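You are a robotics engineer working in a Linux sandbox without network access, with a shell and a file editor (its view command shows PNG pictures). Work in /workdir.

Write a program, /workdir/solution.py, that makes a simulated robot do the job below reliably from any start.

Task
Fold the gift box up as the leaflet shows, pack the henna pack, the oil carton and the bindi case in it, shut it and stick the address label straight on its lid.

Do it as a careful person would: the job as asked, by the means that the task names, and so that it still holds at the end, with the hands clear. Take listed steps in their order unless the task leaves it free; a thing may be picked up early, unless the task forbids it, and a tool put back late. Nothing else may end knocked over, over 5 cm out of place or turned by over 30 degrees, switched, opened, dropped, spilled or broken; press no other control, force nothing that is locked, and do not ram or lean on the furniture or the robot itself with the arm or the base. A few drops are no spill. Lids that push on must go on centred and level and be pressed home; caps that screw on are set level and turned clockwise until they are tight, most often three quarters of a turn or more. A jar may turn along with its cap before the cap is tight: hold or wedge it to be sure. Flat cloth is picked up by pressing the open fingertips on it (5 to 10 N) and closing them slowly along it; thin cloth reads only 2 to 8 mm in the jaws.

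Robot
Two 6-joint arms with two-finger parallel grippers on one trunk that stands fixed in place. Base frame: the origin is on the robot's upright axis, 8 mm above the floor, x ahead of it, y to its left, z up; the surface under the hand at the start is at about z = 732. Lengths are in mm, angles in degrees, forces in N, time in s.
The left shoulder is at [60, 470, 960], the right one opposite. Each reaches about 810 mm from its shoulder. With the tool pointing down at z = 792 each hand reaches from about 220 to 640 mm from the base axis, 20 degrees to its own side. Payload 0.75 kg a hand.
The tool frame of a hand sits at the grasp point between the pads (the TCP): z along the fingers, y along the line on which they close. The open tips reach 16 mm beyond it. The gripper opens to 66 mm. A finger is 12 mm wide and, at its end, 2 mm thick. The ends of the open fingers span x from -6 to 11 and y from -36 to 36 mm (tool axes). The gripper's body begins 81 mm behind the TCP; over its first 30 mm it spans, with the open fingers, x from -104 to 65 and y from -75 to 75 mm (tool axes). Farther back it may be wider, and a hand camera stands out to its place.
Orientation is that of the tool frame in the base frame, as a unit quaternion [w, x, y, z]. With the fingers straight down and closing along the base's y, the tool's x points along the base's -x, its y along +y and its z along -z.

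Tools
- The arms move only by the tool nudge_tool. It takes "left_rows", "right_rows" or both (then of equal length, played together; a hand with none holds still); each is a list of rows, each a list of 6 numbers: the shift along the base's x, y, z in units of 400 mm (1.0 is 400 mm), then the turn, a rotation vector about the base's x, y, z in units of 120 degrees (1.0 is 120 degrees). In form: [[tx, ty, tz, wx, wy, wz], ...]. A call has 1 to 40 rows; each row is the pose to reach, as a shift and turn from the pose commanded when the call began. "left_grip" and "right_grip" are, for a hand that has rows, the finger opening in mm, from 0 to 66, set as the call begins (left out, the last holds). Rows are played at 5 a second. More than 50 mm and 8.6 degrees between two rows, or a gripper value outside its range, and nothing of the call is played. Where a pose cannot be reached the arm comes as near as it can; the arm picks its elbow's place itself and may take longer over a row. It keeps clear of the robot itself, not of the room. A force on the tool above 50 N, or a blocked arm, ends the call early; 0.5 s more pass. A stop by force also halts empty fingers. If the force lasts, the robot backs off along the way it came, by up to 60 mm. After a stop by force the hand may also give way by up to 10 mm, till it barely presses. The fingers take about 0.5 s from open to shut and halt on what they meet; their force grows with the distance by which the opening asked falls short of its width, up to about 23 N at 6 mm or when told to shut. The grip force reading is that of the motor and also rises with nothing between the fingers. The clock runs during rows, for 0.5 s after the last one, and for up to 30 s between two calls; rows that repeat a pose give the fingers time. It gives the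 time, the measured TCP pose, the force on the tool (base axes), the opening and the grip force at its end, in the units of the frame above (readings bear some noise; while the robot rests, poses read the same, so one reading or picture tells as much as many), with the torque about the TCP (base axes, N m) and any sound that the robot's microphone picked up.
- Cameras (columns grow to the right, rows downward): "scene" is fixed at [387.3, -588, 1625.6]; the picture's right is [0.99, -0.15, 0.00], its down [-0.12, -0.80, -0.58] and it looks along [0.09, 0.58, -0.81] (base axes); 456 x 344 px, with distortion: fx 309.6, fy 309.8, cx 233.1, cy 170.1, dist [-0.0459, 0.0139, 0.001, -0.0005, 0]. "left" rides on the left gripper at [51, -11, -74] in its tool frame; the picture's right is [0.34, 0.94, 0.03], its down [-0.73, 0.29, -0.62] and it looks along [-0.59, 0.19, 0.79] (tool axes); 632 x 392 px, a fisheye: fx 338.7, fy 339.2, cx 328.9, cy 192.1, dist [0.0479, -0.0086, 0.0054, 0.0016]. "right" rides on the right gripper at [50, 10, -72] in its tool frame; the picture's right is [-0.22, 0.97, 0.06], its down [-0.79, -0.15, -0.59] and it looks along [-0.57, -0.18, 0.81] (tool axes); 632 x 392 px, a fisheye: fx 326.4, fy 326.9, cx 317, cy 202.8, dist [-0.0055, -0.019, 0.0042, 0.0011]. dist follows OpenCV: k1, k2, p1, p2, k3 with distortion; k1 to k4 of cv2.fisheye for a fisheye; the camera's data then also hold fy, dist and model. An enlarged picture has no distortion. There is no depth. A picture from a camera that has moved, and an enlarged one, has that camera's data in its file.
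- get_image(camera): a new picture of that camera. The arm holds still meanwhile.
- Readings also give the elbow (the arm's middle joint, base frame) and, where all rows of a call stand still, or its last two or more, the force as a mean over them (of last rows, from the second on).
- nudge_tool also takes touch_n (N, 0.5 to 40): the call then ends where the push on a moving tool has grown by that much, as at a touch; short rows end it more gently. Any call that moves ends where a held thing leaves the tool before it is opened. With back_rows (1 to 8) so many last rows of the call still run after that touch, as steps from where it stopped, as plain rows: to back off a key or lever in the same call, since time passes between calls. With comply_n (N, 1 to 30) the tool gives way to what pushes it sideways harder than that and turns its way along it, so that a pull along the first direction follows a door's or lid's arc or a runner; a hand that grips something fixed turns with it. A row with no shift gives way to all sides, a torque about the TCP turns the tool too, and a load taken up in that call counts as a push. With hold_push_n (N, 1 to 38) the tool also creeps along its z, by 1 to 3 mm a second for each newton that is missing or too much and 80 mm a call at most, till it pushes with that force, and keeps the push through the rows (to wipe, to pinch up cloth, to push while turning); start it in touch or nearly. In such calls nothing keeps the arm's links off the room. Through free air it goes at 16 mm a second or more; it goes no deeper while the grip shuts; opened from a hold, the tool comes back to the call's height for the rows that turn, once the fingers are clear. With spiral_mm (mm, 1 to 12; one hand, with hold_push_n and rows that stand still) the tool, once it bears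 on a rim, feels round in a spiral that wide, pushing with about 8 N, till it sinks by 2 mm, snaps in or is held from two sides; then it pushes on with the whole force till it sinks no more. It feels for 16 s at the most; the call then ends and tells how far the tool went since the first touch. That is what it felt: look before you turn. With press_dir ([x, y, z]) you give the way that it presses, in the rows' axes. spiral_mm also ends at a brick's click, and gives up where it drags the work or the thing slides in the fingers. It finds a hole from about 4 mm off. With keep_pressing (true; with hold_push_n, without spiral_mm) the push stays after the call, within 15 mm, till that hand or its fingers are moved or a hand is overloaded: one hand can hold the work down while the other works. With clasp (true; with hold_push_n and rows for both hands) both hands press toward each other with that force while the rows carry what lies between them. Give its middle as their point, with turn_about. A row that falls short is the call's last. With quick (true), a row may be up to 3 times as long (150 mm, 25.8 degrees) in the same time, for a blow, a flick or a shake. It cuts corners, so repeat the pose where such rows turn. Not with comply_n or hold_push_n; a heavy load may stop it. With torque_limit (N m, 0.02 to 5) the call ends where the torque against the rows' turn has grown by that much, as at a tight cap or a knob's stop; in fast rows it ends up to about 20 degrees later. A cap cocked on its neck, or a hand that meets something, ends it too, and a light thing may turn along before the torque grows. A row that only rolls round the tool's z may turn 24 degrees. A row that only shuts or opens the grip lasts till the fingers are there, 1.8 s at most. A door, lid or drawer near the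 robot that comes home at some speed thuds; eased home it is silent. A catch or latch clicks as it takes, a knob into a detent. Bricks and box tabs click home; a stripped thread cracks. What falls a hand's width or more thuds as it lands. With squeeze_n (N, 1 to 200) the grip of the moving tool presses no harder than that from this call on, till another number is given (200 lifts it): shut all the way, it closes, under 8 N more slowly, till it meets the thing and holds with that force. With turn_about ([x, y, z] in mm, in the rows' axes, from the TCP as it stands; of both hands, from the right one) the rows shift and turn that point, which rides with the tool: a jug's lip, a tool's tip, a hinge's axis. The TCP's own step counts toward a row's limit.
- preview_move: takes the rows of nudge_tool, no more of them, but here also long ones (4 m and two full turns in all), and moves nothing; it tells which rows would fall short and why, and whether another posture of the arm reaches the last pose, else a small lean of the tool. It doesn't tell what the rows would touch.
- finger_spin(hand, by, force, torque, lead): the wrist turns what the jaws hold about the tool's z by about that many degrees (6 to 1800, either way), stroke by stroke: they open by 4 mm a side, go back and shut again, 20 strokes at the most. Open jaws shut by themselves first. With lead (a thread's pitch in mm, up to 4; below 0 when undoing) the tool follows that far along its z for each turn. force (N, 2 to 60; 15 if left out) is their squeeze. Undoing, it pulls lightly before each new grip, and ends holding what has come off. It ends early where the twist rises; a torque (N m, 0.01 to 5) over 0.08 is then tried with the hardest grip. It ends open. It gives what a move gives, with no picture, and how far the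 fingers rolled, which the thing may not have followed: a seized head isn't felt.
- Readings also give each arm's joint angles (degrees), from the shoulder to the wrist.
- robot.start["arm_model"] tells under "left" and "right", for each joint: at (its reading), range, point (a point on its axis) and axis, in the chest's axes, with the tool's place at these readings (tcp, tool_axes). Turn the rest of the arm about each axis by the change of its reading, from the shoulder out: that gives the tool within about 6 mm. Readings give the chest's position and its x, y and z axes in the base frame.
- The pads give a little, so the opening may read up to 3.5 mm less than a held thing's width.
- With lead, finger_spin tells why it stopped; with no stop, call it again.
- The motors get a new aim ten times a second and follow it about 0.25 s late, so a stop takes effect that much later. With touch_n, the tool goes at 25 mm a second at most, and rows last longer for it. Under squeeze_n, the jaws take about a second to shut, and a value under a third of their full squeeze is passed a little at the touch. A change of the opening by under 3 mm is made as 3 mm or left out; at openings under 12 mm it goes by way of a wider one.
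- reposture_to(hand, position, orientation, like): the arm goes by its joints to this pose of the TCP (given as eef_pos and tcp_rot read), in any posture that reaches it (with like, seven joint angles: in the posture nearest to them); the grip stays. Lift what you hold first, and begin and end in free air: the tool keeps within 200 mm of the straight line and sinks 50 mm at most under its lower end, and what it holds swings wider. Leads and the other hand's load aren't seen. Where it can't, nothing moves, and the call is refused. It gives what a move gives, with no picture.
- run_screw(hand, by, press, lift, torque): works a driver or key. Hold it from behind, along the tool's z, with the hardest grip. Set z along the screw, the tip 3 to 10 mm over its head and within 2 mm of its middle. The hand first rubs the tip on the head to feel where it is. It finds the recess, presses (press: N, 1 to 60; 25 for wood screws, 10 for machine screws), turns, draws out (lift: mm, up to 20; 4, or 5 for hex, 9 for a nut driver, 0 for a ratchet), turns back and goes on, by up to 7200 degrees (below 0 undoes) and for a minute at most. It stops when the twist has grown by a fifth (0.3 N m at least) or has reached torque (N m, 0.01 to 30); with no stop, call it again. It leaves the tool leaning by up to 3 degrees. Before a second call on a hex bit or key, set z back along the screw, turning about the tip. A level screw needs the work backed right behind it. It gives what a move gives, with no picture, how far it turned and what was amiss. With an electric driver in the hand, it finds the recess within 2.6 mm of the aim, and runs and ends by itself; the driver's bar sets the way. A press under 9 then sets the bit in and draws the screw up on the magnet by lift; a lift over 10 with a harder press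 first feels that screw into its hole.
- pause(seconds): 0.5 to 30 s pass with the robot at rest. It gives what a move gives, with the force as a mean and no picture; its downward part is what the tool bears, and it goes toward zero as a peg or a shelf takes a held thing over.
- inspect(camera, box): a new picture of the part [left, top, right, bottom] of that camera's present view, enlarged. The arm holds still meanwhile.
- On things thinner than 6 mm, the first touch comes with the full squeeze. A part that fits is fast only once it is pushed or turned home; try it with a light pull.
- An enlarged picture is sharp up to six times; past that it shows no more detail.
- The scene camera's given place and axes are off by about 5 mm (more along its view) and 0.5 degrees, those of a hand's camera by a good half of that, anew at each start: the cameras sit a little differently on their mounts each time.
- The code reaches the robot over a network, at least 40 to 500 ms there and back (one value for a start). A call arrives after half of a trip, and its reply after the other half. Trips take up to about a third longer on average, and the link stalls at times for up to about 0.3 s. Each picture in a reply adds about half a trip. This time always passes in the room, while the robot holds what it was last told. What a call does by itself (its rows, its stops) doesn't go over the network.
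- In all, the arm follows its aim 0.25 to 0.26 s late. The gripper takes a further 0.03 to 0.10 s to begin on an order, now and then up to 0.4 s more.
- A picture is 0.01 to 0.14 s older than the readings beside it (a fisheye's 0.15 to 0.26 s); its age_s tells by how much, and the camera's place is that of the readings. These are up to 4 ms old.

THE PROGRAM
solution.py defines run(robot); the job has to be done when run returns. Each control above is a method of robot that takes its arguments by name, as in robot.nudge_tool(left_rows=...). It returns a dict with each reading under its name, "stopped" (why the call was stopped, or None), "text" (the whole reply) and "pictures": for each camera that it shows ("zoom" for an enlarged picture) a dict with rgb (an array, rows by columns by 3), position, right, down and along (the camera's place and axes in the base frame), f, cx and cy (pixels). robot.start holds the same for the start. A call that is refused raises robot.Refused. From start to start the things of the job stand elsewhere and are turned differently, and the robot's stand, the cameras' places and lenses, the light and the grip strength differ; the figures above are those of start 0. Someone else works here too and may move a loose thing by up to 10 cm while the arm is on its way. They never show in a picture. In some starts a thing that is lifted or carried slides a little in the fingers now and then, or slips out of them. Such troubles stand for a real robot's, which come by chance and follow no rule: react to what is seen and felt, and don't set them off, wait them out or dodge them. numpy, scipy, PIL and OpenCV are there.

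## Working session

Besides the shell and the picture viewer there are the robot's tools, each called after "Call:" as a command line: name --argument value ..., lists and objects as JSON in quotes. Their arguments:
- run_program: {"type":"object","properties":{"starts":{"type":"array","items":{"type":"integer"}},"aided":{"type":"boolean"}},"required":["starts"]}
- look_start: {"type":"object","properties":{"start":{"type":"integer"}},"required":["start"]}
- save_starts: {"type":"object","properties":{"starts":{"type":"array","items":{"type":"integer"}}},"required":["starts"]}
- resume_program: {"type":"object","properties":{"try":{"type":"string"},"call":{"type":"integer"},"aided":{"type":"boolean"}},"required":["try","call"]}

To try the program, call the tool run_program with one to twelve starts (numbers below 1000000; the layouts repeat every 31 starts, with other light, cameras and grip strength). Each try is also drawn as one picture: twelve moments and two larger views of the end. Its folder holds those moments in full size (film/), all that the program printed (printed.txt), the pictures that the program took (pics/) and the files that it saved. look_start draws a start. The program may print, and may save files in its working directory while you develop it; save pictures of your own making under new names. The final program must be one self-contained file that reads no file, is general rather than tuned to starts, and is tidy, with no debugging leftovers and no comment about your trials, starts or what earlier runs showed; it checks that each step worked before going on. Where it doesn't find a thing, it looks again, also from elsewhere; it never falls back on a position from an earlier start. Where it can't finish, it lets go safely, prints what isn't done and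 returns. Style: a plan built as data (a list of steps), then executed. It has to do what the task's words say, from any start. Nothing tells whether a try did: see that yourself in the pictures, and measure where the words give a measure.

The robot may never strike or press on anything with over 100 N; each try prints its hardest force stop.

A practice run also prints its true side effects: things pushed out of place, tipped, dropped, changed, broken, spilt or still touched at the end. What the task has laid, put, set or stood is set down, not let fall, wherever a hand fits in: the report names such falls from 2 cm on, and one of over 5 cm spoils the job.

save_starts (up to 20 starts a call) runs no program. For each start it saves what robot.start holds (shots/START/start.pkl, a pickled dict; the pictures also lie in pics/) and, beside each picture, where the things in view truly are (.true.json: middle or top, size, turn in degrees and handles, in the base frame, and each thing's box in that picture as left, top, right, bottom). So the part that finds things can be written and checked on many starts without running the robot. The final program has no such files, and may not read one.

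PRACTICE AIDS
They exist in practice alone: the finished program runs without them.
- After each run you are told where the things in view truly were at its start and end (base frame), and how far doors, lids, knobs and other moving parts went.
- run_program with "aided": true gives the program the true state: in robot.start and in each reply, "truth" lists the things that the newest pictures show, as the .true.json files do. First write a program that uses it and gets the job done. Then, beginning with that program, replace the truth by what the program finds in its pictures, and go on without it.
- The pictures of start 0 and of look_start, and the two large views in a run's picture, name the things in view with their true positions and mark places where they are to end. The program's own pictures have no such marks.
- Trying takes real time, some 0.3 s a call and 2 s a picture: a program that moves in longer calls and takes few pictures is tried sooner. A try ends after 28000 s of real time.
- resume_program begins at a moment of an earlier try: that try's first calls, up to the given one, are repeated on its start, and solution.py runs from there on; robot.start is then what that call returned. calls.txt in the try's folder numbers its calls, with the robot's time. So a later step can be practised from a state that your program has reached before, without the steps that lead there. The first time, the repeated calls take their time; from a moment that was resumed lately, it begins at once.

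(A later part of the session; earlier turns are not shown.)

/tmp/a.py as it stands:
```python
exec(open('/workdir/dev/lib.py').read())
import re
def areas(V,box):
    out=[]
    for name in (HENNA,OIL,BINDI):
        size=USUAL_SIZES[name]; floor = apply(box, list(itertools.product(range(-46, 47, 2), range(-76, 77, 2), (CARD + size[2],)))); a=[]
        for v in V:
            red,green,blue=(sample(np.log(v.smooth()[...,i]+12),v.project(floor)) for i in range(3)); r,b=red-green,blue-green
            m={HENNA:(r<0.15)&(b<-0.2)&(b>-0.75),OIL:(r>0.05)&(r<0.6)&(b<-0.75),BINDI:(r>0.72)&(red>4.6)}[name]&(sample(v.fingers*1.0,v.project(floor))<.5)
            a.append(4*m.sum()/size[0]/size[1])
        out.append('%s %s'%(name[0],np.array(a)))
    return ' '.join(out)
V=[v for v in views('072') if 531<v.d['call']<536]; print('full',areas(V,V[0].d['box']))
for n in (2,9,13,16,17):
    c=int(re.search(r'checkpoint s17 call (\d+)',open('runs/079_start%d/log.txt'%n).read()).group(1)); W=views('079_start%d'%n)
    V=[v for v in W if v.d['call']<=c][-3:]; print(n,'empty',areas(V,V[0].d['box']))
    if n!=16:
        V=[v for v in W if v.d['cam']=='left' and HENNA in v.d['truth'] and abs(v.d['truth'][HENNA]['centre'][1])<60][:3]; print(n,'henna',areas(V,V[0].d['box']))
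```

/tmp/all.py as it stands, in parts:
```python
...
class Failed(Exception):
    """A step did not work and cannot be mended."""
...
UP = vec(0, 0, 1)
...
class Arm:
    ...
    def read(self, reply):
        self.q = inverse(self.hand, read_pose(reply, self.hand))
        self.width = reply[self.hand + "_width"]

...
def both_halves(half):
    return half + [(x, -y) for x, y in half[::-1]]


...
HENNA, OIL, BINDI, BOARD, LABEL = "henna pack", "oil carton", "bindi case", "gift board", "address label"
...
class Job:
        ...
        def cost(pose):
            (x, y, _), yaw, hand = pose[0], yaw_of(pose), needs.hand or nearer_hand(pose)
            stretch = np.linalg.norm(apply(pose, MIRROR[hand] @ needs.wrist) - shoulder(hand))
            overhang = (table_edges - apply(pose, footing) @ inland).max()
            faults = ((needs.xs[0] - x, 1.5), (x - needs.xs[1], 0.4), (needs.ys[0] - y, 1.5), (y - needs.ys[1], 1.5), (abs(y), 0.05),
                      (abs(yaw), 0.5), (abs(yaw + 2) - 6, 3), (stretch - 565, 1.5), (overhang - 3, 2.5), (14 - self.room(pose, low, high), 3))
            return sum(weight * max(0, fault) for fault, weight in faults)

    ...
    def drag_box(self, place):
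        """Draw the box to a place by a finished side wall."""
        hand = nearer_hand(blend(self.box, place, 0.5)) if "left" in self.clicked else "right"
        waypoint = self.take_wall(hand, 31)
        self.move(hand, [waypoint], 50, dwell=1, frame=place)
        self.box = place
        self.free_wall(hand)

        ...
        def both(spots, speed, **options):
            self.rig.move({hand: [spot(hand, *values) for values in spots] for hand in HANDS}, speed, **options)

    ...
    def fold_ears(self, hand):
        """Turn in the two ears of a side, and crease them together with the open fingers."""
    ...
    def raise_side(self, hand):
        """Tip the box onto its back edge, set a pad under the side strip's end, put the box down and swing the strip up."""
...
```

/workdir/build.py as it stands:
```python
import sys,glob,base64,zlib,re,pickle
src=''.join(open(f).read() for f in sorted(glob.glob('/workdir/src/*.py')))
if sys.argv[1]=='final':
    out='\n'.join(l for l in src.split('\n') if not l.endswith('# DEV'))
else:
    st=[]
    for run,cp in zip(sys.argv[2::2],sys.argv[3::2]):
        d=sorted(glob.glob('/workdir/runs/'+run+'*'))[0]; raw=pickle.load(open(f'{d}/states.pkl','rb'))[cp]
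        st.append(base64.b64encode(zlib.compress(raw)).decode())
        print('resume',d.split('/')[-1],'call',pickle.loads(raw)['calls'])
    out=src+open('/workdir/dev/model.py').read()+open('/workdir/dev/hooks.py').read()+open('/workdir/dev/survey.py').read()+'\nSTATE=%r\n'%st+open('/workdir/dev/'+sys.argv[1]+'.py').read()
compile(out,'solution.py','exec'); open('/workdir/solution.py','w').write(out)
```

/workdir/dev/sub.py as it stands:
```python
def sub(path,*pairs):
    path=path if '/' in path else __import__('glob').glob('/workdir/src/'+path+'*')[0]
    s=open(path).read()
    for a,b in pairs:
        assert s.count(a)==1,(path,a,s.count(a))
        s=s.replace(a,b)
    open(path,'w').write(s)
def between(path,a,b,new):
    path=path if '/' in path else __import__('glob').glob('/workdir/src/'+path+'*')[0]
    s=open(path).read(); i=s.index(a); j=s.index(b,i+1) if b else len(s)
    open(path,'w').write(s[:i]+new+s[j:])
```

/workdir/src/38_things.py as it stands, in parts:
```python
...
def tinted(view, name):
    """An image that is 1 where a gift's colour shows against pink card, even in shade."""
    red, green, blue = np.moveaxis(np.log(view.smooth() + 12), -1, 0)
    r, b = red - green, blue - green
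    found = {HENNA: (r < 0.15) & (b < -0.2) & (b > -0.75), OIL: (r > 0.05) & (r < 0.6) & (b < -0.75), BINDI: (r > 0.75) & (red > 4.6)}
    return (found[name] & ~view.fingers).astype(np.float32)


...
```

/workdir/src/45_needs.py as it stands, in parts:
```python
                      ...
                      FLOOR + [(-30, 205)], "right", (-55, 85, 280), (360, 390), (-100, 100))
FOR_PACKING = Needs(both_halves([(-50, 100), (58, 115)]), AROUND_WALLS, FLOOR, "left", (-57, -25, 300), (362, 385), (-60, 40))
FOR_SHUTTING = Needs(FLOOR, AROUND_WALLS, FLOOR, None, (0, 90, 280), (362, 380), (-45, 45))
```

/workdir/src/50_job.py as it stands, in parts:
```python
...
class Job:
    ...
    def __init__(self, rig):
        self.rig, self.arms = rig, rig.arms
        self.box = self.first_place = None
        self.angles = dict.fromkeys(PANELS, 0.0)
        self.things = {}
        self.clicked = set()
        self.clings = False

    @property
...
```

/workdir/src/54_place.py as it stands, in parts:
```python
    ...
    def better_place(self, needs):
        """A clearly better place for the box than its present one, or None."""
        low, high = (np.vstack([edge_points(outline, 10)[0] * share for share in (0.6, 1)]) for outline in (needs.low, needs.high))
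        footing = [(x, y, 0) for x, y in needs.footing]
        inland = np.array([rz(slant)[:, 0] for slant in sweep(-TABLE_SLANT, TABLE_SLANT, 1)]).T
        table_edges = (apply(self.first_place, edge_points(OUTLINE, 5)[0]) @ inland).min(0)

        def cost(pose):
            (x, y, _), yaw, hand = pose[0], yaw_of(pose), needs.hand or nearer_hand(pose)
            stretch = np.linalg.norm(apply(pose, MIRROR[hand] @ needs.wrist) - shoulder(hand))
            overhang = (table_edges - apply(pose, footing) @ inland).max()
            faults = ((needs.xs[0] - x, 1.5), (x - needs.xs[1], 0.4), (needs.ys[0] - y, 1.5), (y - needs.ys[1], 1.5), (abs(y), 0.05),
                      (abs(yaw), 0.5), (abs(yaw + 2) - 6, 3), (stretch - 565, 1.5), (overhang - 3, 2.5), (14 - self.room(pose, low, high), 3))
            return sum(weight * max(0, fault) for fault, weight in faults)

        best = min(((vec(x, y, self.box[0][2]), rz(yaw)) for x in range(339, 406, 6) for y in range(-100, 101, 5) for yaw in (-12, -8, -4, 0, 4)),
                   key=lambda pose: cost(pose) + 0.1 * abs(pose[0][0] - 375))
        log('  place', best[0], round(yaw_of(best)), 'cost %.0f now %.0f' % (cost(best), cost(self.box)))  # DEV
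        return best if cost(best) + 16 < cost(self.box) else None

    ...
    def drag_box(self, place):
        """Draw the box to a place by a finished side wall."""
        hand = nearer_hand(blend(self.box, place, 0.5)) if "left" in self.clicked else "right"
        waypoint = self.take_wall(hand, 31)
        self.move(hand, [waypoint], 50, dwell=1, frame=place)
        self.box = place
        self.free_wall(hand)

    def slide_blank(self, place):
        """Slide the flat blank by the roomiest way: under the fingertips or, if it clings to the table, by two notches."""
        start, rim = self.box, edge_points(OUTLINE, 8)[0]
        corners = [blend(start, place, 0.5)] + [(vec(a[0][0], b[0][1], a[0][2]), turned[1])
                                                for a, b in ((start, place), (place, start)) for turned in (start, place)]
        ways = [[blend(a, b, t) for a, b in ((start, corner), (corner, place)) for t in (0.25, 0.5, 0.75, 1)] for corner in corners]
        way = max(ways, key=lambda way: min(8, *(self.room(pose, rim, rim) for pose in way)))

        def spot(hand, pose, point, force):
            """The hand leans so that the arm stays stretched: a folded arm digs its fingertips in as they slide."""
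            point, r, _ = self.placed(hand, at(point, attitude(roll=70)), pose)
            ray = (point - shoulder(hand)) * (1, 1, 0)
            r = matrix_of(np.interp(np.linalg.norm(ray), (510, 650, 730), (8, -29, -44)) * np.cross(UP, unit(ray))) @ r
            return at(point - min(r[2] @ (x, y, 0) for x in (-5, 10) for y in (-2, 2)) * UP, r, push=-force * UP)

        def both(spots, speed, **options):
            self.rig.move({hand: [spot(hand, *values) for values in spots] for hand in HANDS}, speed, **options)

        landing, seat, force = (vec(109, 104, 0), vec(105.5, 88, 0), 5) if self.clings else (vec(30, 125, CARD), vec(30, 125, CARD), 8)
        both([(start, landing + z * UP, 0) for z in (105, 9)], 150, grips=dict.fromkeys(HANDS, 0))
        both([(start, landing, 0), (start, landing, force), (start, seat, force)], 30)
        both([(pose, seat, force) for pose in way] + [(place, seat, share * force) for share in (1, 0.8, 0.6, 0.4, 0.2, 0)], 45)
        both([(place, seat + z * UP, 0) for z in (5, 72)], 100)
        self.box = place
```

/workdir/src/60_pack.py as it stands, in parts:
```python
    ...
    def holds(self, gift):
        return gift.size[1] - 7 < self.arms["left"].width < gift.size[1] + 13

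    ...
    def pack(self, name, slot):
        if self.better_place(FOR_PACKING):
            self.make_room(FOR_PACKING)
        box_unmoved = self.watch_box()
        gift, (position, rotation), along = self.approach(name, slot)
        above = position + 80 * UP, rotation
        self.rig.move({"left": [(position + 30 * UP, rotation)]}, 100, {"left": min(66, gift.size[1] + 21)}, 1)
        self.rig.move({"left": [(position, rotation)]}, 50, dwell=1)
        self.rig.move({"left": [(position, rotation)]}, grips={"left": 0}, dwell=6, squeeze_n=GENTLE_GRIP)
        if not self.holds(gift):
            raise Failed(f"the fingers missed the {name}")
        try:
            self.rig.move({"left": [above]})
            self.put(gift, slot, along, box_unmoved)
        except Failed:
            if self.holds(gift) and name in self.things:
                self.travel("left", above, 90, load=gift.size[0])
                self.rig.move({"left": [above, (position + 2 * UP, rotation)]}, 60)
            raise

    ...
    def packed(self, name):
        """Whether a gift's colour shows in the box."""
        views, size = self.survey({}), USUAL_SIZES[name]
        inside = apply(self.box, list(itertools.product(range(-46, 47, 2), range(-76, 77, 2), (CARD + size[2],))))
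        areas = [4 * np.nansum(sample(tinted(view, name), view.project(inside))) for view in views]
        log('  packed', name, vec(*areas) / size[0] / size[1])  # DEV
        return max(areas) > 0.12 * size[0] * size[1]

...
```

```bash
cd /workdir && sed -i 's/(r>0.72)/(r>0.72)\&(b>-0.02)/' /tmp/a.py && python3 /tmp/a.py | sed 's/.* b /b /' | tr '\n' ' ' && python3 - <<'E'
exec(open('/workdir/dev/sub.py').read())
sub('38',("""    found = {HENNA: (r < 0.15) & (b < -0.2) & (b > -0.75), OIL: (r > 0.05) & (r < 0.6) & (b < -0.75), BINDI: (r > 0.75) & (red > 4.6)}
""","""    found = {HENNA: (r < 0.15) & (b < -0.2) & (b > -0.75), OIL: (r > 0.05) & (r < 0.6) & (b < -0.75),
             BINDI: (r > 0.8) & (b > -0.02) & (red > 4.5)}
"""))
s=open('dev/dryfull.py').read(); i=s.index('\n',s.index('exec('))
open('dev/dryfull.py','w').write(s[:i]+"\nrefine_box=lambda v,b,a,f:(b,a); agreement=lambda *a:np.ones(3)"+s[i:])
E
python3 dev/dryfull.py "list(range(20))" 2>&1 | grep -v "shut_lid . card.*rail\|fold_ears.*wing\|raise_side.*lid\|drag_box.*cam\|watch" | awk 'NF' | cut -c1-120 | head -50
```

```text
b [0.13 0.56 0.25] b [0.05 0.   0.  ] b [0. 0. 0.] b [0. 0. 0.] b [0. 0. 0.] b [0. 0. 0.] b [0. 0. 0.] b [0.   0.15 0.32] b [0. 0. 0.] b [0. 0. 0.] == 0 ['[375.  40.] 0', '[375.  40.] 0', '[375.  40.] 0', '[375.  40.] 0']
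  twist/bend_wings R hands 7 rail/rail 22
  twist/bend_wings R hands 7 rail/rail 4
1 incomplete== 2 ['[369. -50.] -8', '[375. -60.] 0', '[375.   0.] 0', '[375.   0.] 0']
  twist/bend_wings R hands 7 rail/rail 22
  twist/bend_wings R hands 7 rail/rail 4
3 incomplete== 4 ['[381. -90.] -8', '[ 357. -100.] 4', '[363. -10.] -4', '[363. -10.] -4']
  twist/bend_wings R hands 7 rail/rail 22
  twist/bend_wings R hands 7 rail/rail 4
5 incomplete== 6 ['[375. -20.] -8', '[375. -30.] 0', '[375.   0.] 0', '[375.   0.] 0']
  twist/bend_wings R hands 7 rail/rail 22
  twist/bend_wings R hands 7 rail/rail 4
7 incomplete== 8 ['[369.  20.] 4', '[369.  20.] 4', '[369.  20.] 4', '[369.  20.] 4']
  twist/bend_wings R hands 7 rail/rail 22
  twist/bend_wings R hands 7 rail/rail 4
== 9 ['[375.  45.] 0', '[375.   0.] 0', '[375.   0.] 0', '[375.   0.] 0']
  twist/bend_wings R hands 7 rail/rail 22
  twist/bend_wings R hands 7 rail/rail 4
== 10 ['[369. -20.] -4', '[375. -35.] 0', '[375.   0.] 0', '[375.   0.] 0']
  raise_side R card -13 cam right wing 5
  twist/bend_wings R hands 7 rail/rail 22
  twist/bend_wings R hands 7 rail/rail 4
== 11 ['[375. -40.] 0', '[375. -40.] 0', '[375.   0.] 0', '[375.   0.] 0']
  twist/bend_wings R hands 7 rail/rail 22
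  twist/bend_wings R hands 7 rail/rail 4
12 incomplete== 13 ['[ 387. -100.] -8', '[ 363. -100.] 0', '[363. -15.] -8', '[363. -15.] -8']
  raise_side R card -13 cam right wing 5
  twist/bend_wings R hands 7 rail/rail 22
  twist/bend_wings R hands 7 rail/rail 4
== 14 ['[375.  55.] 0', '[375.  55.] 0', '[375.   5.] 0', '[375.   5.] 0']
  raise_side R card -13 cam right wing 5
  twist/bend_wings R hands 7 rail/rail 22
  twist/bend_wings R hands 7 rail/rail 4
== 15 ['[369. -80.] 0', '[369. -80.] 0', '[363.   0.] 4', '[363.   0.] 4']
  twist/bend_wings R hands 7 rail/rail 22
  twist/bend_wings R hands 7 rail/rail 4
  peel_label R plate 1 rail 3
== 16 ['[363. -80.] 4', '[363. -80.] 4', '[339. -10.] 4', '[375. -25.] 0']
  put/pack L plate -6 mount 1
  put/pack L plate -3 mount 3
  put/pack L plate -3 mount 4
  put/pack L plate -6 mount 5
  twist/bend_wings R hands 7 rail/rail 22
  twist/bend_wings R hands 7 rail/rail 4
== 17 ['[393.  95.] 0', '[375.   0.] 0', '[375.   0.] 0', '[375.   0.] 0']
  twist/bend_wings R hands 7 rail/rail 22
  twist/bend_wings R hands 7 rail/rail 4
== 18 ['[375.  30.] 4', '[375. -15.] 0', '[375.   0.] 0', '[375.   0.] 0']
  raise_side R card -13 cam right wing 5
  twist/bend_wings R hands 7 rail/rail 22
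```

```bash
cd /workdir && python3 - <<'E'
exec(open('/workdir/dev/sub.py').read())
sub('45',("both_halves([(-50, 100), (58, 115)])","both_halves([(-46, 85), (52, 95)])"))
sub('54',("(needs.xs[0] - x, 1.5)","(needs.xs[0] - x, 2.5)"))
sub('60',("""            if not self.holds(gift):
                raise Failed(f"the {gift.name} slipped""","""            if not self.holds(gift):
                del self.things[gift.name]
                raise Failed(f"the {gift.name} slipped"""),("return max(areas) > 0.12","return name not in self.things and max(areas) > 0.1"))
E
cat > D <<'E'
#!/bin/bash
cd /workdir; python3 dev/dryfull.py "${1:-list(range(20))}" 2>&1 | grep -v "shut_lid . card.*rail\|fold_ears.*wing\|raise_side.*lid\|drag_box.*cam\|watch\|hands 7 rail\|raise_side R card -13 cam" | sed 's/[0-9]* incomplete//g' | awk 'NF' | cut -c1-120 | head -${2:-40}
E
chmod +x D; ./D "[2,4,13,15,16,18,19]"; python3 build.py full
```

```text
== 2 ['[369. -50.] -8', '[375. -60.] 0', '[375.   0.] 0', '[375.   0.] 0']
== 4 ['[381. -90.] -8', '[ 363. -100.] 4', '[375.   0.] 0', '[375.   0.] 0']
== 13 ['[ 387. -100.] -8', '[ 363. -100.] 0', '[363.  -5.] 0', '[363.  -5.] 0']
== 15 ['[369. -80.] 0', '[369. -80.] 0', '[375.   0.] 0', '[375.   0.] 0']
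  peel_label R plate 1 rail 3
== 16 ['[363. -80.] 4', '[363. -80.] 4', '[363. -25.] -8', '[363. -25.] -8']
== 18 ['[375.  30.] 4', '[375. -15.] 0', '[375.   0.] 0', '[375.   0.] 0']
== 19 ['[375. -40.] 0', '[375. -40.] 0', '[375.   0.] 0', '[375.   0.] 0']
```

```bash
cd /workdir && python3 - <<'E'
exec(open('/workdir/dev/sub.py').read())
sub('54',("""        return best if cost(best) + 16 < cost(self.box) else None""","""        return best if cost(best) + 16 + (0 if self.clicked else 2 * self.slides ** 2) < cost(self.box) else None"""),
("""        self.box = place
        self.free_wall""","""        self.box = place
        self.free_wall"""),("""        both([(place, seat + z * UP, 0) for z in (5, 72)], 100)
""","""        both([(place, seat + z * UP, 0) for z in (5, 72)], 100)
        self.slides += 1
"""),('''"""A clearly better place for the box than its present one, or None."""''','''"""A clearly better place for the box than its present one, or None. A blank that is hard to slide gets more leeway."""'''))
sub('50',("        self.clings = False\n","        self.slides, self.clings = 0, False\n"))
E
python3 build.py full
```

```text
(no output)
```

Call:
run_program --starts '[0,1,2,6,9,13,16,17]' --aided true

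```text
start 0: the program ran to its end; ended at 955 s after 464 calls; force stops 0; side effects: none; picture: runs/081_start0/film.png
truly, at the start (base frame, mm): gift box middle [367.0, 45.0, 734.0], turned -72.0 degrees; henna pack middle [540.0, 341.0, 749.0], turned 67.0 degrees; gift box inside top [371.0, 46.0, 735.0], turned -72.0 degrees; oil carton middle [470.0, 352.0, 752.0], turned 85.0 degrees; bindi case middle [412.0, 369.0, 748.0], turned 121.0 degrees; address label middle [425.0, -357.0, 808.0], turned -62.0 degrees; gift box right front ear middle [326.0, -80.0, 734.0], turned to -0.0 degrees (shut 90.0, open 0.0); gift box right outer wall middle [402.0, -65.0, 734.0], turned to -0.0 degrees (shut 90.0, open 0.0); gift box right wall top middle [411.0, -93.0, 734.0], turned to -0.0 degrees (shut 90.0, open 0.0); gift box right inner wall middle [419.0, -121.0, 734.0], turned to -0.0 degrees (shut 90.0, open 0.0); gift box front wall middle [293.0, 22.0, 734.0], turned to 0.0 degrees (shut 90.0, open 0.0); gift box right back ear middle [472.0, -34.0, 734.0], turned to 0.0 degrees (shut 90.0, open 0.0); gift box back wall middle [441.0, 69.0, 734.0], turned to -0.0 degrees (shut 90.0, open 0.0); gift box left inner wall middle [314.0, 211.0, 734.0], turned to -0.0 degrees (shut 90.0, open 0.0); gift box right lid wing middle [544.0, 0.0, 734.0], turned to 0.0 degrees (shut 90.0, open 0.0); gift box left wall top middle [323.0, 183.0, 734.0], turned to -0.0 degrees (shut 90.0, open 0.0)
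truly, at the end (base frame, mm): gift box middle [379.0, 51.0, 734.0], turned -90.0 degrees; henna pack middle [540.0, 341.0, 749.0], turned 67.0 degrees; gift box inside top [383.0, 51.0, 735.0], turned -90.0 degrees; oil carton middle [470.0, 352.0, 752.0], turned 85.0 degrees; bindi case middle [412.0, 369.0, 748.0], turned 121.0 degrees; address label middle [425.0, -357.0, 808.0], turned -62.0 degrees; gift box left lid wing middle [432.0, 147.0, 838.0], turned to 0.1 degrees (shut 90.0, open 0.0); gift box right lid wing middle [433.0, -45.0, 838.0], turned to -8.5 degrees (shut 90.0, open 0.0); gift box left wall top middle [380.0, 136.0, 787.0], turned to 91.8 degrees (shut 90.0, open 0.0); gift box right wall top middle [379.0, -34.0, 787.0], turned to 93.0 degrees (shut 90.0, open 0.0); gift box left outer wall middle [380.0, 140.0, 761.0], turned to 89.5 degrees (shut 90.0, open 0.0); gift box right outer wall middle [379.0, -37.0, 761.0], turned to 89.5 degrees (shut 90.0, open 0.0); gift box left front ear middle [351.0, 136.0, 759.0], turned to 89.6 degrees (shut 90.0, open 0.0); gift box left inner wall middle [380.0, 132.0, 761.0], turned to 87.4 degrees (shut 90.0, open 0.0); gift box right inner wall middle [379.0, -30.0, 761.0], turned to 86.2 degrees (shut 90.0, open 0.0); gift box left back ear middle [409.0, 136.0, 759.0], turned to 89.4 degrees (shut 90.0, open 0.0)
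truly, parts that move: gift box right front ear turns from 90 (shut) to 0 (open) degrees: -0 at the start, -4 to 160 on the way, 89.4 at the end; gift box right outer wall turns from 90 (shut) to 0 (open) degrees: -0 at the start, -0 to 91.7 on the way, 89.5 at the end; gift box right wall top turns from 90 (shut) to 0 (open) degrees: -0 at the start, -0.5 to 98.3 on the way, 93 at the end; gift box right inner wall turns from 90 (shut) to 0 (open) degrees: -0 at the start, -0 to 110.9 on the way, 86.2 at the end; gift box front wall turns from 90 (shut) to 0 (open) degrees: 0 at the start, 0 to 136.5 on the way, 90.2 at the end; gift box right back ear turns from 90 (shut) to 0 (open) degrees: 0 at the start, -5.5 to 149.1 on the way, 89.4 at the end; gift box back wall turns from 90 (shut) to 0 (open) degrees: -0 at the start, -0.1 to 110.6 on the way, 89.9 at the end; gift box left inner wall turns from 90 (shut) to 0 (open) degrees: -0 at the start, -0 to 110.4 on the way, 87.4 at the end
FAILED 15 its check failed

start 1: the program ran to its end; ended at 959 s after 420 calls; force stops 0; side effects: none; picture: runs/081_start1/film.png
truly, at the start (base frame, mm): gift box middle [384.0, 35.0, 745.0], turned -93.0 degrees; henna pack middle [612.0, 349.0, 759.0], turned 135.0 degrees; gift box inside top [388.0, 34.0, 746.0], turned -93.0 degrees; oil carton middle [575.0, 295.0, 761.0], turned 101.0 degrees; bindi case middle [511.0, 272.0, 759.0], turned 57.0 degrees; address label middle [411.0, -401.0, 818.0], turned -70.0 degrees; gift box left inner wall middle [394.0, 208.0, 745.0], turned to -0.0 degrees (shut 90.0, open 0.0); gift box left wall top middle [392.0, 179.0, 745.0], turned to -0.0 degrees (shut 90.0, open 0.0); gift box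 left outer wall middle [390.0, 149.0, 745.0], turned to -0.0 degrees (shut 90.0, open 0.0); gift box left front ear middle [313.0, 146.0, 745.0], turned to -0.0 degrees (shut 90.0, open 0.0); gift box right front ear middle [301.0, -68.0, 745.0], turned to -0.0 degrees (shut 90.0, open 0.0); gift box left back ear middle [466.0, 137.0, 745.0], turned to 0.0 degrees (shut 90.0, open 0.0); gift box right outer wall middle [377.0, -80.0, 745.0], turned to -0.0 degrees (shut 90.0, open 0.0); gift box right wall top middle [376.0, -110.0, 745.0], turned to -0.0 degrees (shut 90.0, open 0.0); gift box front wall middle [306.0, 39.0, 745.0], turned to 0.0 degrees (shut 90.0, open 0.0); gift box right inner wall middle [374.0, -139.0, 745.0], turned to -0.0 degrees (shut 90.0, open 0.0)
truly, at the end (base frame, mm): gift box middle [371.0, -3.0, 745.0], turned -90.0 degrees; henna pack middle [402.0, -2.0, 755.0], turned 89.0 degrees; gift box inside top [375.0, -3.0, 746.0], turned -90.0 degrees; oil carton middle [575.0, 295.0, 761.0], turned 101.0 degrees; bindi case middle [511.0, 272.0, 759.0], turned 57.0 degrees; address label middle [411.0, -401.0, 818.0], turned -70.0 degrees; gift box right lid wing middle [424.0, -100.0, 848.0], turned to -0.1 degrees (shut 90.0, open 0.0); gift box left lid wing middle [428.0, 92.0, 848.0], turned to -10.5 degrees (shut 90.0, open 0.0); gift box left wall top middle [371.0, 82.0, 798.0], turned to 79.9 degrees (shut 90.0, open 0.0); gift box right wall top middle [371.0, -89.0, 798.0], turned to 81.4 degrees (shut 90.0, open 0.0); gift box left outer wall middle [371.0, 85.0, 771.0], turned to 89.6 degrees (shut 90.0, open 0.0); gift box right outer wall middle [371.0, -92.0, 771.0], turned to 89.5 degrees (shut 90.0, open 0.0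); gift box right front ear middle [341.0, -88.0, 770.0], turned to 89.4 degrees (shut 90.0, open 0.0); gift box left front ear middle [342.0, 82.0, 770.0], turned to 89.6 degrees (shut 90.0, open 0.0); gift box left inner wall middle [371.0, 78.0, 773.0], turned to 99.2 degrees (shut 90.0, open 0.0); gift box right inner wall middle [371.0, -85.0, 773.0], turned to 97.7 degrees (shut 90.0, open 0.0)
truly, parts that move: gift box left inner wall turns from 90 (shut) to 0 (open) degrees: -0 at the start, -0 to 111.5 on the way, 99.2 at the end; gift box left wall top turns from 90 (shut) to 0 (open) degrees: -0 at the start, -0.6 to 98.5 on the way, 79.9 at the end; gift box left outer wall turns from 90 (shut) to 0 (open) degrees: -0 at the start, -0.1 to 90.5 on the way, 89.6 at the end; gift box left front ear turns from 90 (shut) to 0 (open) degrees: -0 at the start, -5.3 to 162.2 on the way, 89.6 at the end; gift box right front ear turns from 90 (shut) to 0 (open) degrees: -0 at the start, -5.3 to 156.5 on the way, 89.4 at the end; gift box left back ear turns from 90 (shut) to 0 (open) degrees: 0 at the start, -5.9 to 151 on the way, 89.4 at the end; gift box right outer wall turns from 90 (shut) to 0 (open) degrees: -0 at the start, -0.3 to 91.2 on the way, 89.5 at the end; gift box right wall top turns from 90 (shut) to 0 (open) degrees: -0 at the start, -0 to 97.9 on the way, 81.4 at the end
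^^^^
TypeError: 'NoneType' object is not iterable

start 2: the program ran to its end; ended at 892 s after 420 calls; force stops 0; side effects: none; picture: runs/081_start2/film.png
truly, at the start (base frame, mm): gift box middle [312.0, -44.0, 734.0], turned -92.0 degrees; henna pack middle [542.0, 218.0, 749.0], turned 53.0 degrees; gift box inside top [316.0, -44.0, 736.0], turned -92.0 degrees; oil carton middle [458.0, 249.0, 752.0], turned 137.0 degrees; bindi case middle [383.0, 272.0, 748.0], turned -21.0 degrees; address label middle [319.0, -390.0, 808.0], turned -98.0 degrees; gift box left inner wall middle [319.0, 129.0, 734.0], turned to -0.0 degrees (shut 90.0, open 0.0); gift box left wall top middle [318.0, 100.0, 734.0], turned to -0.0 degrees (shut 90.0, open 0.0); gift board middle [457.0, 234.0, 737.0], turned -110.0 degrees; gift box left back ear middle [393.0, 60.0, 734.0], turned to 0.0 degrees (shut 90.0, open 0.0); gift box left outer wall middle [317.0, 71.0, 734.0], turned to -0.0 degrees (shut 90.0, open 0.0); gift box left lid wing middle [471.0, 46.0, 734.0], turned to 0.0 degrees (shut 90.0, open 0.0); gift box left front ear middle [240.0, 66.0, 734.0], turned to -0.0 degrees (shut 90.0, open 0.0); gift box back wall middle [391.0, -47.0, 734.0], turned to -0.0 degrees (shut 90.0, open 0.0); gift box lid middle [467.0, -50.0, 734.0], turned to -0.0 degrees (shut 90.0, open 0.0); gift box front wall middle [235.0, -42.0, 734.0], turned to 0.0 degrees (shut 90.0, open 0.0)
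truly, at the end (base frame, mm): gift box middle [383.0, -2.0, 734.0], turned -91.0 degrees; henna pack middle [413.0, 3.0, 744.0], turned 87.0 degrees; gift box inside top [387.0, -2.0, 736.0], turned -91.0 degrees; oil carton middle [458.0, 249.0, 752.0], turned 137.0 degrees; bindi case middle [383.0, 272.0, 748.0], turned -21.0 degrees; address label middle [319.0, -390.0, 808.0], turned -98.0 degrees; gift box right lid wing middle [436.0, -99.0, 838.0], turned to -0.1 degrees (shut 90.0, open 0.0); gift box left lid wing middle [441.0, 93.0, 838.0], turned to -10.9 degrees (shut 90.0, open 0.0); gift box right wall top middle [382.0, -87.0, 788.0], turned to 85.3 degrees (shut 90.0, open 0.0); gift box left wall top middle [384.0, 83.0, 788.0], turned to 83.6 degrees (shut 90.0, open 0.0); gift box right outer wall middle [382.0, -91.0, 761.0], turned to 89.5 degrees (shut 90.0, open 0.0); gift box left outer wall middle [384.0, 86.0, 761.0], turned to 89.5 degrees (shut 90.0, open 0.0); gift box right front ear middle [353.0, -87.0, 759.0], turned to 89.4 degrees (shut 90.0, open 0.0); gift box left front ear middle [355.0, 83.0, 759.0], turned to 89.4 degrees (shut 90.0, open 0.0); gift box right inner wall middle [382.0, -84.0, 762.0], turned to 93.9 degrees (shut 90.0, open 0.0); gift box left inner wall middle [384.0, 79.0, 762.0], turned to 95.6 degrees (shut 90.0, open 0.0)
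truly, parts that move: gift box left inner wall turns from 90 (shut) to 0 (open) degrees: -0 at the start, -0 to 111.6 on the way, 95.6 at the end; gift box left wall top turns from 90 (shut) to 0 (open) degrees: -0 at the start, -0.6 to 98.6 on the way, 83.6 at the end; gift box left back ear turns from 90 (shut) to 0 (open) degrees: 0 at the start, -5.9 to 150.9 on the way, 89.4 at the end; gift box left outer wall turns from 90 (shut) to 0 (open) degrees: -0 at the start, -0 to 90.5 on the way, 89.5 at the end; gift box left lid wing turns from 90 (shut) to 0 (open) degrees: 0 at the start, -23.8 to 0 on the way, -10.9 at the end; gift box left front ear turns from 90 (shut) to 0 (open) degrees: -0 at the start, -2.7 to 161 on the way, 89.4 at the end; gift box back wall turns from 90 (shut) to 0 (open) degrees: -0 at the start, -0 to 110.1 on the way, 89.3 at the end; gift box lid turns from 90 (shut) to 0 (open) degrees: -0 at the start, -1.9 to 13.5 on the way, -1 at the end
^^^^
TypeError: 'NoneType' object is not iterable

start 6: the program ran to its end; ended at 953 s after 453 calls; force stops 0; side effects: none; picture: runs/081_start6/film.png
truly, at the start (base frame, mm): gift box middle [293.0, -26.0, 736.0], turned -83.0 degrees; henna pack middle [431.0, 285.0, 751.0], turned 56.0 degrees; gift box inside top [297.0, -26.0, 737.0], turned -83.0 degrees; oil carton middle [380.0, 329.0, 753.0], turned 7.0 degrees; bindi case middle [370.0, 414.0, 752.0], turned 83.0 degrees; address label middle [292.0, -371.0, 810.0], turned -116.0 degrees; gift box back wall middle [371.0, -17.0, 736.0], turned to -0.0 degrees (shut 90.0, open 0.0); gift box right back ear middle [383.0, -123.0, 736.0], turned to 0.0 degrees (shut 90.0, open 0.0); gift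 box right outer wall middle [307.0, -140.0, 736.0], turned to -0.0 degrees (shut 90.0, open 0.0); gift box lid middle [446.0, -7.0, 736.0], turned to -0.0 degrees (shut 90.0, open 0.0); gift box right wall top middle [311.0, -170.0, 736.0], turned to -0.0 degrees (shut 90.0, open 0.0); gift box front wall middle [216.0, -36.0, 736.0], turned to 0.0 degrees (shut 90.0, open 0.0); gift box right lid wing middle [459.0, -102.0, 736.0], turned to 0.0 degrees (shut 90.0, open 0.0); gift box left back ear middle [356.0, 90.0, 736.0], turned to 0.0 degrees (shut 90.0, open 0.0); gift box right front ear middle [230.0, -142.0, 736.0], turned to -0.0 degrees (shut 90.0, open 0.0); gift box left outer wall middle [279.0, 88.0, 736.0], turned to -0.0 degrees (shut 90.0, open 0.0)
truly, at the end (base frame, mm): gift box middle [371.0, -7.0, 736.0], turned -91.0 degrees; henna pack middle [400.0, -7.0, 746.0], turned 89.0 degrees; gift box inside top [375.0, -7.0, 737.0], turned -91.0 degrees; oil carton middle [380.0, 329.0, 753.0], turned 7.0 degrees; bindi case middle [370.0, 414.0, 752.0], turned 83.0 degrees; address label middle [292.0, -371.0, 810.0], turned -116.0 degrees; gift box right lid wing middle [421.0, -104.0, 840.0], turned to -0.0 degrees (shut 90.0, open 0.0); gift box left lid wing middle [429.0, 88.0, 839.0], turned to -10.7 degrees (shut 90.0, open 0.0); gift box right wall top middle [369.0, -92.0, 790.0], turned to 76.9 degrees (shut 90.0, open 0.0); gift box left wall top middle [373.0, 78.0, 790.0], turned to 80.0 degrees (shut 90.0, open 0.0); gift box right outer wall middle [369.0, -95.0, 763.0], turned to 89.6 degrees (shut 90.0, open 0.0); gift box left outer wall middle [373.0, 82.0, 763.0], turned to 89.6 degrees (shut 90.0, open 0.0); gift box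 right front ear middle [340.0, -91.0, 761.0], turned to 89.5 degrees (shut 90.0, open 0.0); gift box right inner wall middle [369.0, -88.0, 765.0], turned to 102.1 degrees (shut 90.0, open 0.0); gift box left front ear middle [344.0, 79.0, 761.0], turned to 89.5 degrees (shut 90.0, open 0.0); gift box left inner wall middle [372.0, 75.0, 764.0], turned to 99.1 degrees (shut 90.0, open 0.0)
truly, parts that move: gift box back wall turns from 90 (shut) to 0 (open) degrees: -0 at the start, -0 to 110 on the way, 89.6 at the end; gift box right back ear turns from 90 (shut) to 0 (open) degrees: 0 at the start, -1 to 153.1 on the way, 89.5 at the end; gift box right outer wall turns from 90 (shut) to 0 (open) degrees: -0 at the start, -0 to 90.9 on the way, 89.6 at the end; gift box lid turns from 90 (shut) to 0 (open) degrees: -0 at the start, -2 to 13.8 on the way, -0.5 at the end; gift box right wall top turns from 90 (shut) to 0 (open) degrees: -0 at the start, -0 to 79.7 on the way, 76.9 at the end; gift box front wall turns from 90 (shut) to 0 (open) degrees: 0 at the start, 0 to 137.2 on the way, 90.6 at the end; gift box right lid wing turns from 90 (shut) to 0 (open) degrees: 0 at the start, 0 to 0 on the way, -0 at the end; gift box left back ear turns from 90 (shut) to 0 (open) degrees: 0 at the start, -5.8 to 149.9 on the way, 89.4 at the end
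^^^^
TypeError: 'NoneType' object is not iterable

start 9: the program ran to its end; ended at 862 s after 399 calls; force stops 0; side effects: none; picture: runs/081_start9/film.png
truly, at the start (base frame, mm): gift box middle [356.0, 79.0, 750.0], turned -119.0 degrees; henna pack middle [260.0, 308.0, 765.0], turned -14.0 degrees; gift box inside top [360.0, 77.0, 752.0], turned -119.0 degrees; oil carton middle [314.0, 393.0, 767.0], turned -103.0 degrees; bindi case middle [326.0, 472.0, 764.0], turned -25.0 degrees; address label middle [417.0, -300.0, 824.0], turned -65.0 degrees; gift box right outer wall middle [301.0, -22.0, 750.0], turned to -0.0 degrees (shut 90.0, open 0.0); gift box right wall top middle [287.0, -48.0, 750.0], turned to -0.0 degrees (shut 90.0, open 0.0); gift box right front ear middle [238.0, 22.0, 750.0], turned to -0.0 degrees (shut 90.0, open 0.0); gift box right inner wall middle [273.0, -74.0, 750.0], turned to 0.0 degrees (shut 90.0, open 0.0); gift box right back ear middle [372.0, -52.0, 750.0], turned to 0.0 degrees (shut 90.0, open 0.0); gift box front wall middle [288.0, 116.0, 750.0], turned to 0.0 degrees (shut 90.0, open 0.0); gift box back wall middle [425.0, 42.0, 750.0], turned to -0.0 degrees (shut 90.0, open 0.0); gift board middle [287.0, 398.0, 752.0], turned 172.0 degrees; gift box right lid wing middle [446.0, -80.0, 750.0], turned to 0.0 degrees (shut 90.0, open 0.0); gift box lid middle [492.0, 5.0, 750.0], turned to -0.0 degrees (shut 90.0, open 0.0)
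truly, at the end (base frame, mm): gift box middle [380.0, 1.0, 750.0], turned -91.0 degrees; henna pack middle [408.0, 1.0, 760.0], turned -89.0 degrees; gift box inside top [384.0, 1.0, 752.0], turned -91.0 degrees; oil carton middle [314.0, 392.0, 767.0], turned -103.0 degrees; bindi case middle [326.0, 472.0, 764.0], turned -25.0 degrees; address label middle [417.0, -300.0, 824.0], turned -65.0 degrees; gift box left lid wing middle [434.0, 97.0, 854.0], turned to -0.0 degrees (shut 90.0, open 0.0); gift box right lid wing middle [436.0, -95.0, 854.0], turned to -11.4 degrees (shut 90.0, open 0.0); gift box left wall top middle [381.0, 86.0, 803.0], turned to 86.0 degrees (shut 90.0, open 0.0); gift box right wall top middle [379.0, -84.0, 804.0], turned to 85.3 degrees (shut 90.0, open 0.0); gift box left outer wall middle [381.0, 90.0, 777.0], turned to 89.5 degrees (shut 90.0, open 0.0); gift box right outer wall middle [379.0, -87.0, 777.0], turned to 89.5 degrees (shut 90.0, open 0.0); gift box left front ear middle [352.0, 86.0, 775.0], turned to 89.6 degrees (shut 90.0, open 0.0); gift box right front ear middle [350.0, -84.0, 775.0], turned to 89.4 degrees (shut 90.0, open 0.0); gift box left inner wall middle [380.0, 82.0, 778.0], turned to 93.2 degrees (shut 90.0, open 0.0); gift box right inner wall middle [379.0, -80.0, 778.0], turned to 93.9 degrees (shut 90.0, open 0.0)
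truly, parts that move: gift box right outer wall turns from 90 (shut) to 0 (open) degrees: -0 at the start, -0.7 to 91.5 on the way, 89.5 at the end; gift box right wall top turns from 90 (shut) to 0 (open) degrees: -0 at the start, -0.6 to 98.5 on the way, 85.3 at the end; gift box right front ear turns from 90 (shut) to 0 (open) degrees: -0 at the start, -6.1 to 159 on the way, 89.4 at the end; gift box right inner wall turns from 90 (shut) to 0 (open) degrees: 0 at the start, 0 to 111.6 on the way, 93.9 at the end; gift box right back ear turns from 90 (shut) to 0 (open) degrees: 0 at the start, -5.5 to 150.8 on the way, 89.4 at the end; gift box front wall turns from 90 (shut) to 0 (open) degrees: 0 at the start, 0 to 137.6 on the way, 90.7 at the end; gift box back wall turns from 90 (shut) to 0 (open) degrees: -0 at the start, -0 to 110.1 on the way, 89.1 at the end; gift box right lid wing turns from 90 (shut) to 0 (open) degrees: 0 at the start, -24.8 to 0 on the way, -11.4 at the end
^^^^
TypeError: 'NoneType' object is not iterable

start 13: the program ran to its end; ended at 904 s after 419 calls; force stops 0; side effects: none; picture: runs/081_start13/film.png
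truly, at the start (base frame, mm): gift box middle [376.0, -114.0, 750.0], turned -100.0 degrees; henna pack middle [558.0, 292.0, 764.0], turned 127.0 degrees; gift box inside top [379.0, -115.0, 751.0], turned -100.0 degrees; oil carton middle [492.0, 243.0, 767.0], turned -151.0 degrees; bindi case middle [403.0, 224.0, 763.0], turned -34.0 degrees; address label middle [387.0, -433.0, 823.0], turned -126.0 degrees; gift box right outer wall middle [355.0, -227.0, 750.0], turned to -0.0 degrees (shut 90.0, open 0.0); gift box left inner wall middle [406.0, 57.0, 750.0], turned to -0.0 degrees (shut 90.0, open 0.0); gift box right wall top middle [350.0, -257.0, 750.0], turned to -0.0 degrees (shut 90.0, open 0.0); gift box right back ear middle [432.0, -233.0, 750.0], turned to 0.0 degrees (shut 90.0, open 0.0); gift box left front ear middle [319.0, 5.0, 750.0], turned to -0.0 degrees (shut 90.0, open 0.0); gift box left wall top middle [401.0, 28.0, 750.0], turned to -0.0 degrees (shut 90.0, open 0.0); gift box right front ear middle [281.0, -206.0, 750.0], turned to -0.0 degrees (shut 90.0, open 0.0); gift box right inner wall middle [345.0, -285.0, 750.0], turned to -0.0 degrees (shut 90.0, open 0.0); gift box left outer wall middle [396.0, -1.0, 750.0], turned to -0.0 degrees (shut 90.0, open 0.0); gift box back wall middle [452.0, -128.0, 750.0], turned to -0.0 degrees (shut 90.0, open 0.0)
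truly, at the end (base frame, mm): gift box middle [376.0, 2.0, 750.0], turned -90.0 degrees; henna pack middle [407.0, 1.0, 760.0], turned 90.0 degrees; gift box inside top [380.0, 2.0, 751.0], turned -90.0 degrees; oil carton middle [492.0, 243.0, 767.0], turned -151.0 degrees; bindi case middle [403.0, 224.0, 763.0], turned -34.0 degrees; address label middle [387.0, -433.0, 823.0], turned -126.0 degrees; gift box right lid wing middle [430.0, -94.0, 853.0], turned to -0.2 degrees (shut 90.0, open 0.0); gift box left lid wing middle [433.0, 98.0, 853.0], turned to -11.3 degrees (shut 90.0, open 0.0); gift box right wall top middle [377.0, -83.0, 803.0], turned to 84.4 degrees (shut 90.0, open 0.0); gift box left wall top middle [376.0, 87.0, 803.0], turned to 83.4 degrees (shut 90.0, open 0.0); gift box right outer wall middle [377.0, -87.0, 776.0], turned to 89.5 degrees (shut 90.0, open 0.0); gift box left outer wall middle [376.0, 90.0, 776.0], turned to 89.5 degrees (shut 90.0, open 0.0); gift box right inner wall middle [377.0, -79.0, 778.0], turned to 94.7 degrees (shut 90.0, open 0.0); gift box left front ear middle [347.0, 87.0, 775.0], turned to 89.4 degrees (shut 90.0, open 0.0); gift box left inner wall middle [376.0, 83.0, 778.0], turned to 95.7 degrees (shut 90.0, open 0.0); gift board middle [479.0, 243.0, 752.0], turned -60.0 degrees
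truly, parts that move: gift box right outer wall turns from 90 (shut) to 0 (open) degrees: -0 at the start, -0 to 91 on the way, 89.5 at the end; gift box left inner wall turns from 90 (shut) to 0 (open) degrees: -0 at the start, -0 to 110.9 on the way, 95.7 at the end; gift box right wall top turns from 90 (shut) to 0 (open) degrees: -0 at the start, -0 to 99.3 on the way, 84.4 at the end; gift box right back ear turns from 90 (shut) to 0 (open) degrees: 0 at the start, -1 to 153.7 on the way, 89.4 at the end; gift box left front ear turns from 90 (shut) to 0 (open) degrees: -0 at the start, -4.4 to 160.9 on the way, 89.4 at the end; gift box left wall top turns from 90 (shut) to 0 (open) degrees: -0 at the start, -0.6 to 98.6 on the way, 83.4 at the end; gift box right front ear turns from 90 (shut) to 0 (open) degrees: -0 at the start, -4.4 to 153.8 on the way, 89.4 at the end; gift box right inner wall turns from 90 (shut) to 0 (open) degrees: -0 at the start, -0 to 112 on the way, 94.7 at the end
^^^^
TypeError: 'NoneType' object is not iterable

start 16: the program ran to its end; ended at 826 s after 420 calls; force stops 0; side effects: none; picture: runs/081_start16/film.png
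truly, at the start (base frame, mm): gift box middle [318.0, -61.0, 746.0], turned -90.0 degrees; henna pack middle [462.0, 166.0, 761.0], turned 98.0 degrees; gift box inside top [322.0, -61.0, 747.0], turned -90.0 degrees; oil carton middle [521.0, 161.0, 763.0], turned 115.0 degrees; bindi case middle [604.0, 165.0, 761.0], turned 171.0 degrees; address label middle [292.0, -421.0, 819.0], turned -111.0 degrees; gift box right outer wall middle [318.0, -176.0, 746.0], turned to -0.0 degrees (shut 90.0, open 0.0); gift box right wall top middle [318.0, -206.0, 746.0], turned to -0.0 degrees (shut 90.0, open 0.0); gift box right front ear middle [242.0, -168.0, 746.0], turned to -0.0 degrees (shut 90.0, open 0.0); gift box right back ear middle [395.0, -168.0, 746.0], turned to 0.0 degrees (shut 90.0, open 0.0); gift box right inner wall middle [318.0, -235.0, 746.0], turned to -0.0 degrees (shut 90.0, open 0.0); gift box left wall top middle [318.0, 84.0, 746.0], turned to -0.0 degrees (shut 90.0, open 0.0); gift box left inner wall middle [318.0, 113.0, 746.0], turned to -0.0 degrees (shut 90.0, open 0.0); gift box left outer wall middle [318.0, 54.0, 746.0], turned to -0.0 degrees (shut 90.0, open 0.0); gift box left front ear middle [241.0, 46.0, 746.0], turned to -0.0 degrees (shut 90.0, open 0.0); gift box front wall middle [240.0, -61.0, 746.0], turned to 0.0 degrees (shut 90.0, open 0.0)
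truly, at the end (base frame, mm): gift box middle [375.0, -25.0, 746.0], turned -98.0 degrees; henna pack middle [394.0, -30.0, 756.0], turned 81.0 degrees; gift box inside top [379.0, -25.0, 747.0], turned -98.0 degrees; oil carton middle [521.0, 173.0, 763.0], turned 116.0 degrees; bindi case middle [604.0, 178.0, 761.0], turned 172.0 degrees; address label middle [292.0, -421.0, 819.0], turned -111.0 degrees; gift box right lid wing middle [408.0, -126.0, 849.0], turned to -1.1 degrees (shut 90.0, open 0.0); gift box left lid wing middle [435.0, 64.0, 849.0], turned to -5.0 degrees (shut 90.0, open 0.0); gift box right wall top middle [363.0, -109.0, 799.0], turned to 86.4 degrees (shut 90.0, open 0.0); gift box left wall top middle [387.0, 60.0, 799.0], turned to 83.3 degrees (shut 90.0, open 0.0); gift box right outer wall middle [363.0, -112.0, 772.0], turned to 89.5 degrees (shut 90.0, open 0.0); gift box right front ear middle [334.0, -105.0, 771.0], turned to 89.4 degrees (shut 90.0, open 0.0); gift box left outer wall middle [387.0, 63.0, 772.0], turned to 89.5 degrees (shut 90.0, open 0.0); gift box right inner wall middle [364.0, -105.0, 773.0], turned to 92.8 degrees (shut 90.0, open 0.0); gift box left inner wall middle [386.0, 56.0, 774.0], turned to 95.9 degrees (shut 90.0, open 0.0); gift box tuck flap middle [412.0, -30.0, 921.0], turned to -0.2 degrees (shut 90.0, open 0.0)
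truly, parts that move: gift box right outer wall turns from 90 (shut) to 0 (open) degrees: -0 at the start, -0 to 91.9 on the way, 89.5 at the end; gift box right wall top turns from 90 (shut) to 0 (open) degrees: -0 at the start, -0 to 98.5 on the way, 86.4 at the end; gift box right front ear turns from 90 (shut) to 0 (open) degrees: -0 at the start, -4 to 157.2 on the way, 89.4 at the end; gift box right back ear turns from 90 (shut) to 0 (open) degrees: 0 at the start, -1.2 to 151.5 on the way, 89.4 at the end; gift box right inner wall turns from 90 (shut) to 0 (open) degrees: -0 at the start, -0 to 113.5 on the way, 92.8 at the end; gift box left wall top turns from 90 (shut) to 0 (open) degrees: -0 at the start, -0.6 to 99.6 on the way, 83.3 at the end; gift box left inner wall turns from 90 (shut) to 0 (open) degrees: -0 at the start, -0 to 113.3 on the way, 95.9 at the end; gift box left outer wall turns from 90 (shut) to 0 (open) degrees: -0 at the start, -0 to 90.5 on the way, 89.5 at the end
Trouble at 'raise the right side wall': the left hand cannot reach along its path.
Trouble at 'raise the right side wall': the left hand cannot reach along its path.
^^^^
TypeError: 'NoneType' object is not iterable

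start 17: the program ran to its end; ended at 922 s after 442 calls; force stops 0; side effects: none; picture: runs/081_start17/film.png
truly, at the start (base frame, mm): gift box middle [400.0, 96.0, 744.0], turned -63.0 degrees; henna pack middle [365.0, 411.0, 760.0], turned -60.0 degrees; gift box inside top [404.0, 98.0, 746.0], turned -63.0 degrees; oil carton middle [421.0, 443.0, 763.0], turned 103.0 degrees; bindi case middle [473.0, 464.0, 759.0], turned -41.0 degrees; address label middle [522.0, -246.0, 818.0], turned -62.0 degrees; gift box front wall middle [331.0, 61.0, 744.0], turned to 0.0 degrees (shut 90.0, open 0.0); gift box right front ear middle [381.0, -34.0, 744.0], turned to -0.0 degrees (shut 90.0, open 0.0); gift box right outer wall middle [453.0, -6.0, 744.0], turned to -0.0 degrees (shut 90.0, open 0.0); gift box left front ear middle [283.0, 156.0, 744.0], turned to -0.0 degrees (shut 90.0, open 0.0); gift box right wall top middle [466.0, -33.0, 744.0], turned to -0.0 degrees (shut 90.0, open 0.0); gift box right inner wall middle [480.0, -58.0, 744.0], turned to -0.0 degrees (shut 90.0, open 0.0); gift box left outer wall middle [347.0, 198.0, 744.0], turned to -0.0 degrees (shut 90.0, open 0.0); gift box back wall middle [470.0, 132.0, 744.0], turned to -0.0 degrees (shut 90.0, open 0.0); gift box right back ear middle [517.0, 36.0, 744.0], turned to 0.0 degrees (shut 90.0, open 0.0); gift box left wall top middle [334.0, 225.0, 744.0], turned to -0.0 degrees (shut 90.0, open 0.0)
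truly, at the end (base frame, mm): gift box middle [379.0, -5.0, 744.0], turned -91.0 degrees; henna pack middle [413.0, -8.0, 754.0], turned -90.0 degrees; gift box inside top [383.0, -5.0, 746.0], turned -91.0 degrees; oil carton middle [421.0, 443.0, 763.0], turned 103.0 degrees; bindi case middle [473.0, 464.0, 759.0], turned -41.0 degrees; address label middle [522.0, -246.0, 818.0], turned -62.0 degrees; gift box left lid wing middle [434.0, 91.0, 848.0], turned to -0.1 degrees (shut 90.0, open 0.0); gift box right lid wing middle [435.0, -101.0, 848.0], turned to -11.9 degrees (shut 90.0, open 0.0); gift box right wall top middle [378.0, -90.0, 798.0], turned to 83.3 degrees (shut 90.0, open 0.0); gift box left wall top middle [381.0, 81.0, 798.0], turned to 81.4 degrees (shut 90.0, open 0.0); gift box right outer wall middle [378.0, -93.0, 771.0], turned to 89.5 degrees (shut 90.0, open 0.0); gift box left outer wall middle [381.0, 84.0, 771.0], turned to 89.5 degrees (shut 90.0, open 0.0); gift box right front ear middle [349.0, -89.0, 769.0], turned to 89.4 degrees (shut 90.0, open 0.0); gift box left front ear middle [351.0, 81.0, 769.0], turned to 89.4 degrees (shut 90.0, open 0.0); gift box right inner wall middle [378.0, -86.0, 772.0], turned to 95.9 degrees (shut 90.0, open 0.0); gift box left inner wall middle [380.0, 77.0, 773.0], turned to 97.8 degrees (shut 90.0, open 0.0)
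truly, parts that move: gift box front wall turns from 90 (shut) to 0 (open) degrees: 0 at the start, 0 to 137.3 on the way, 90.2 at the end; gift box right front ear turns from 90 (shut) to 0 (open) degrees: -0 at the start, -5.6 to 162.2 on the way, 89.4 at the end; gift box right outer wall turns from 90 (shut) to 0 (open) degrees: -0 at the start, -0.1 to 91.7 on the way, 89.5 at the end; gift box left front ear turns from 90 (shut) to 0 (open) degrees: -0 at the start, -5.6 to 157.1 on the way, 89.4 at the end; gift box right wall top turns from 90 (shut) to 0 (open) degrees: -0 at the start, -0.6 to 99.1 on the way, 83.3 at the end; gift box right inner wall turns from 90 (shut) to 0 (open) degrees: -0 at the start, -0 to 110.5 on the way, 95.9 at the end; gift box left outer wall turns from 90 (shut) to 0 (open) degrees: -0 at the start, -0 to 90.5 on the way, 89.5 at the end; gift box back wall turns from 90 (shut) to 0 (open) degrees: -0 at the start, -0 to 110.4 on the way, 89.3 at the end
^^^^
TypeError: 'NoneType' object is not iterable
```

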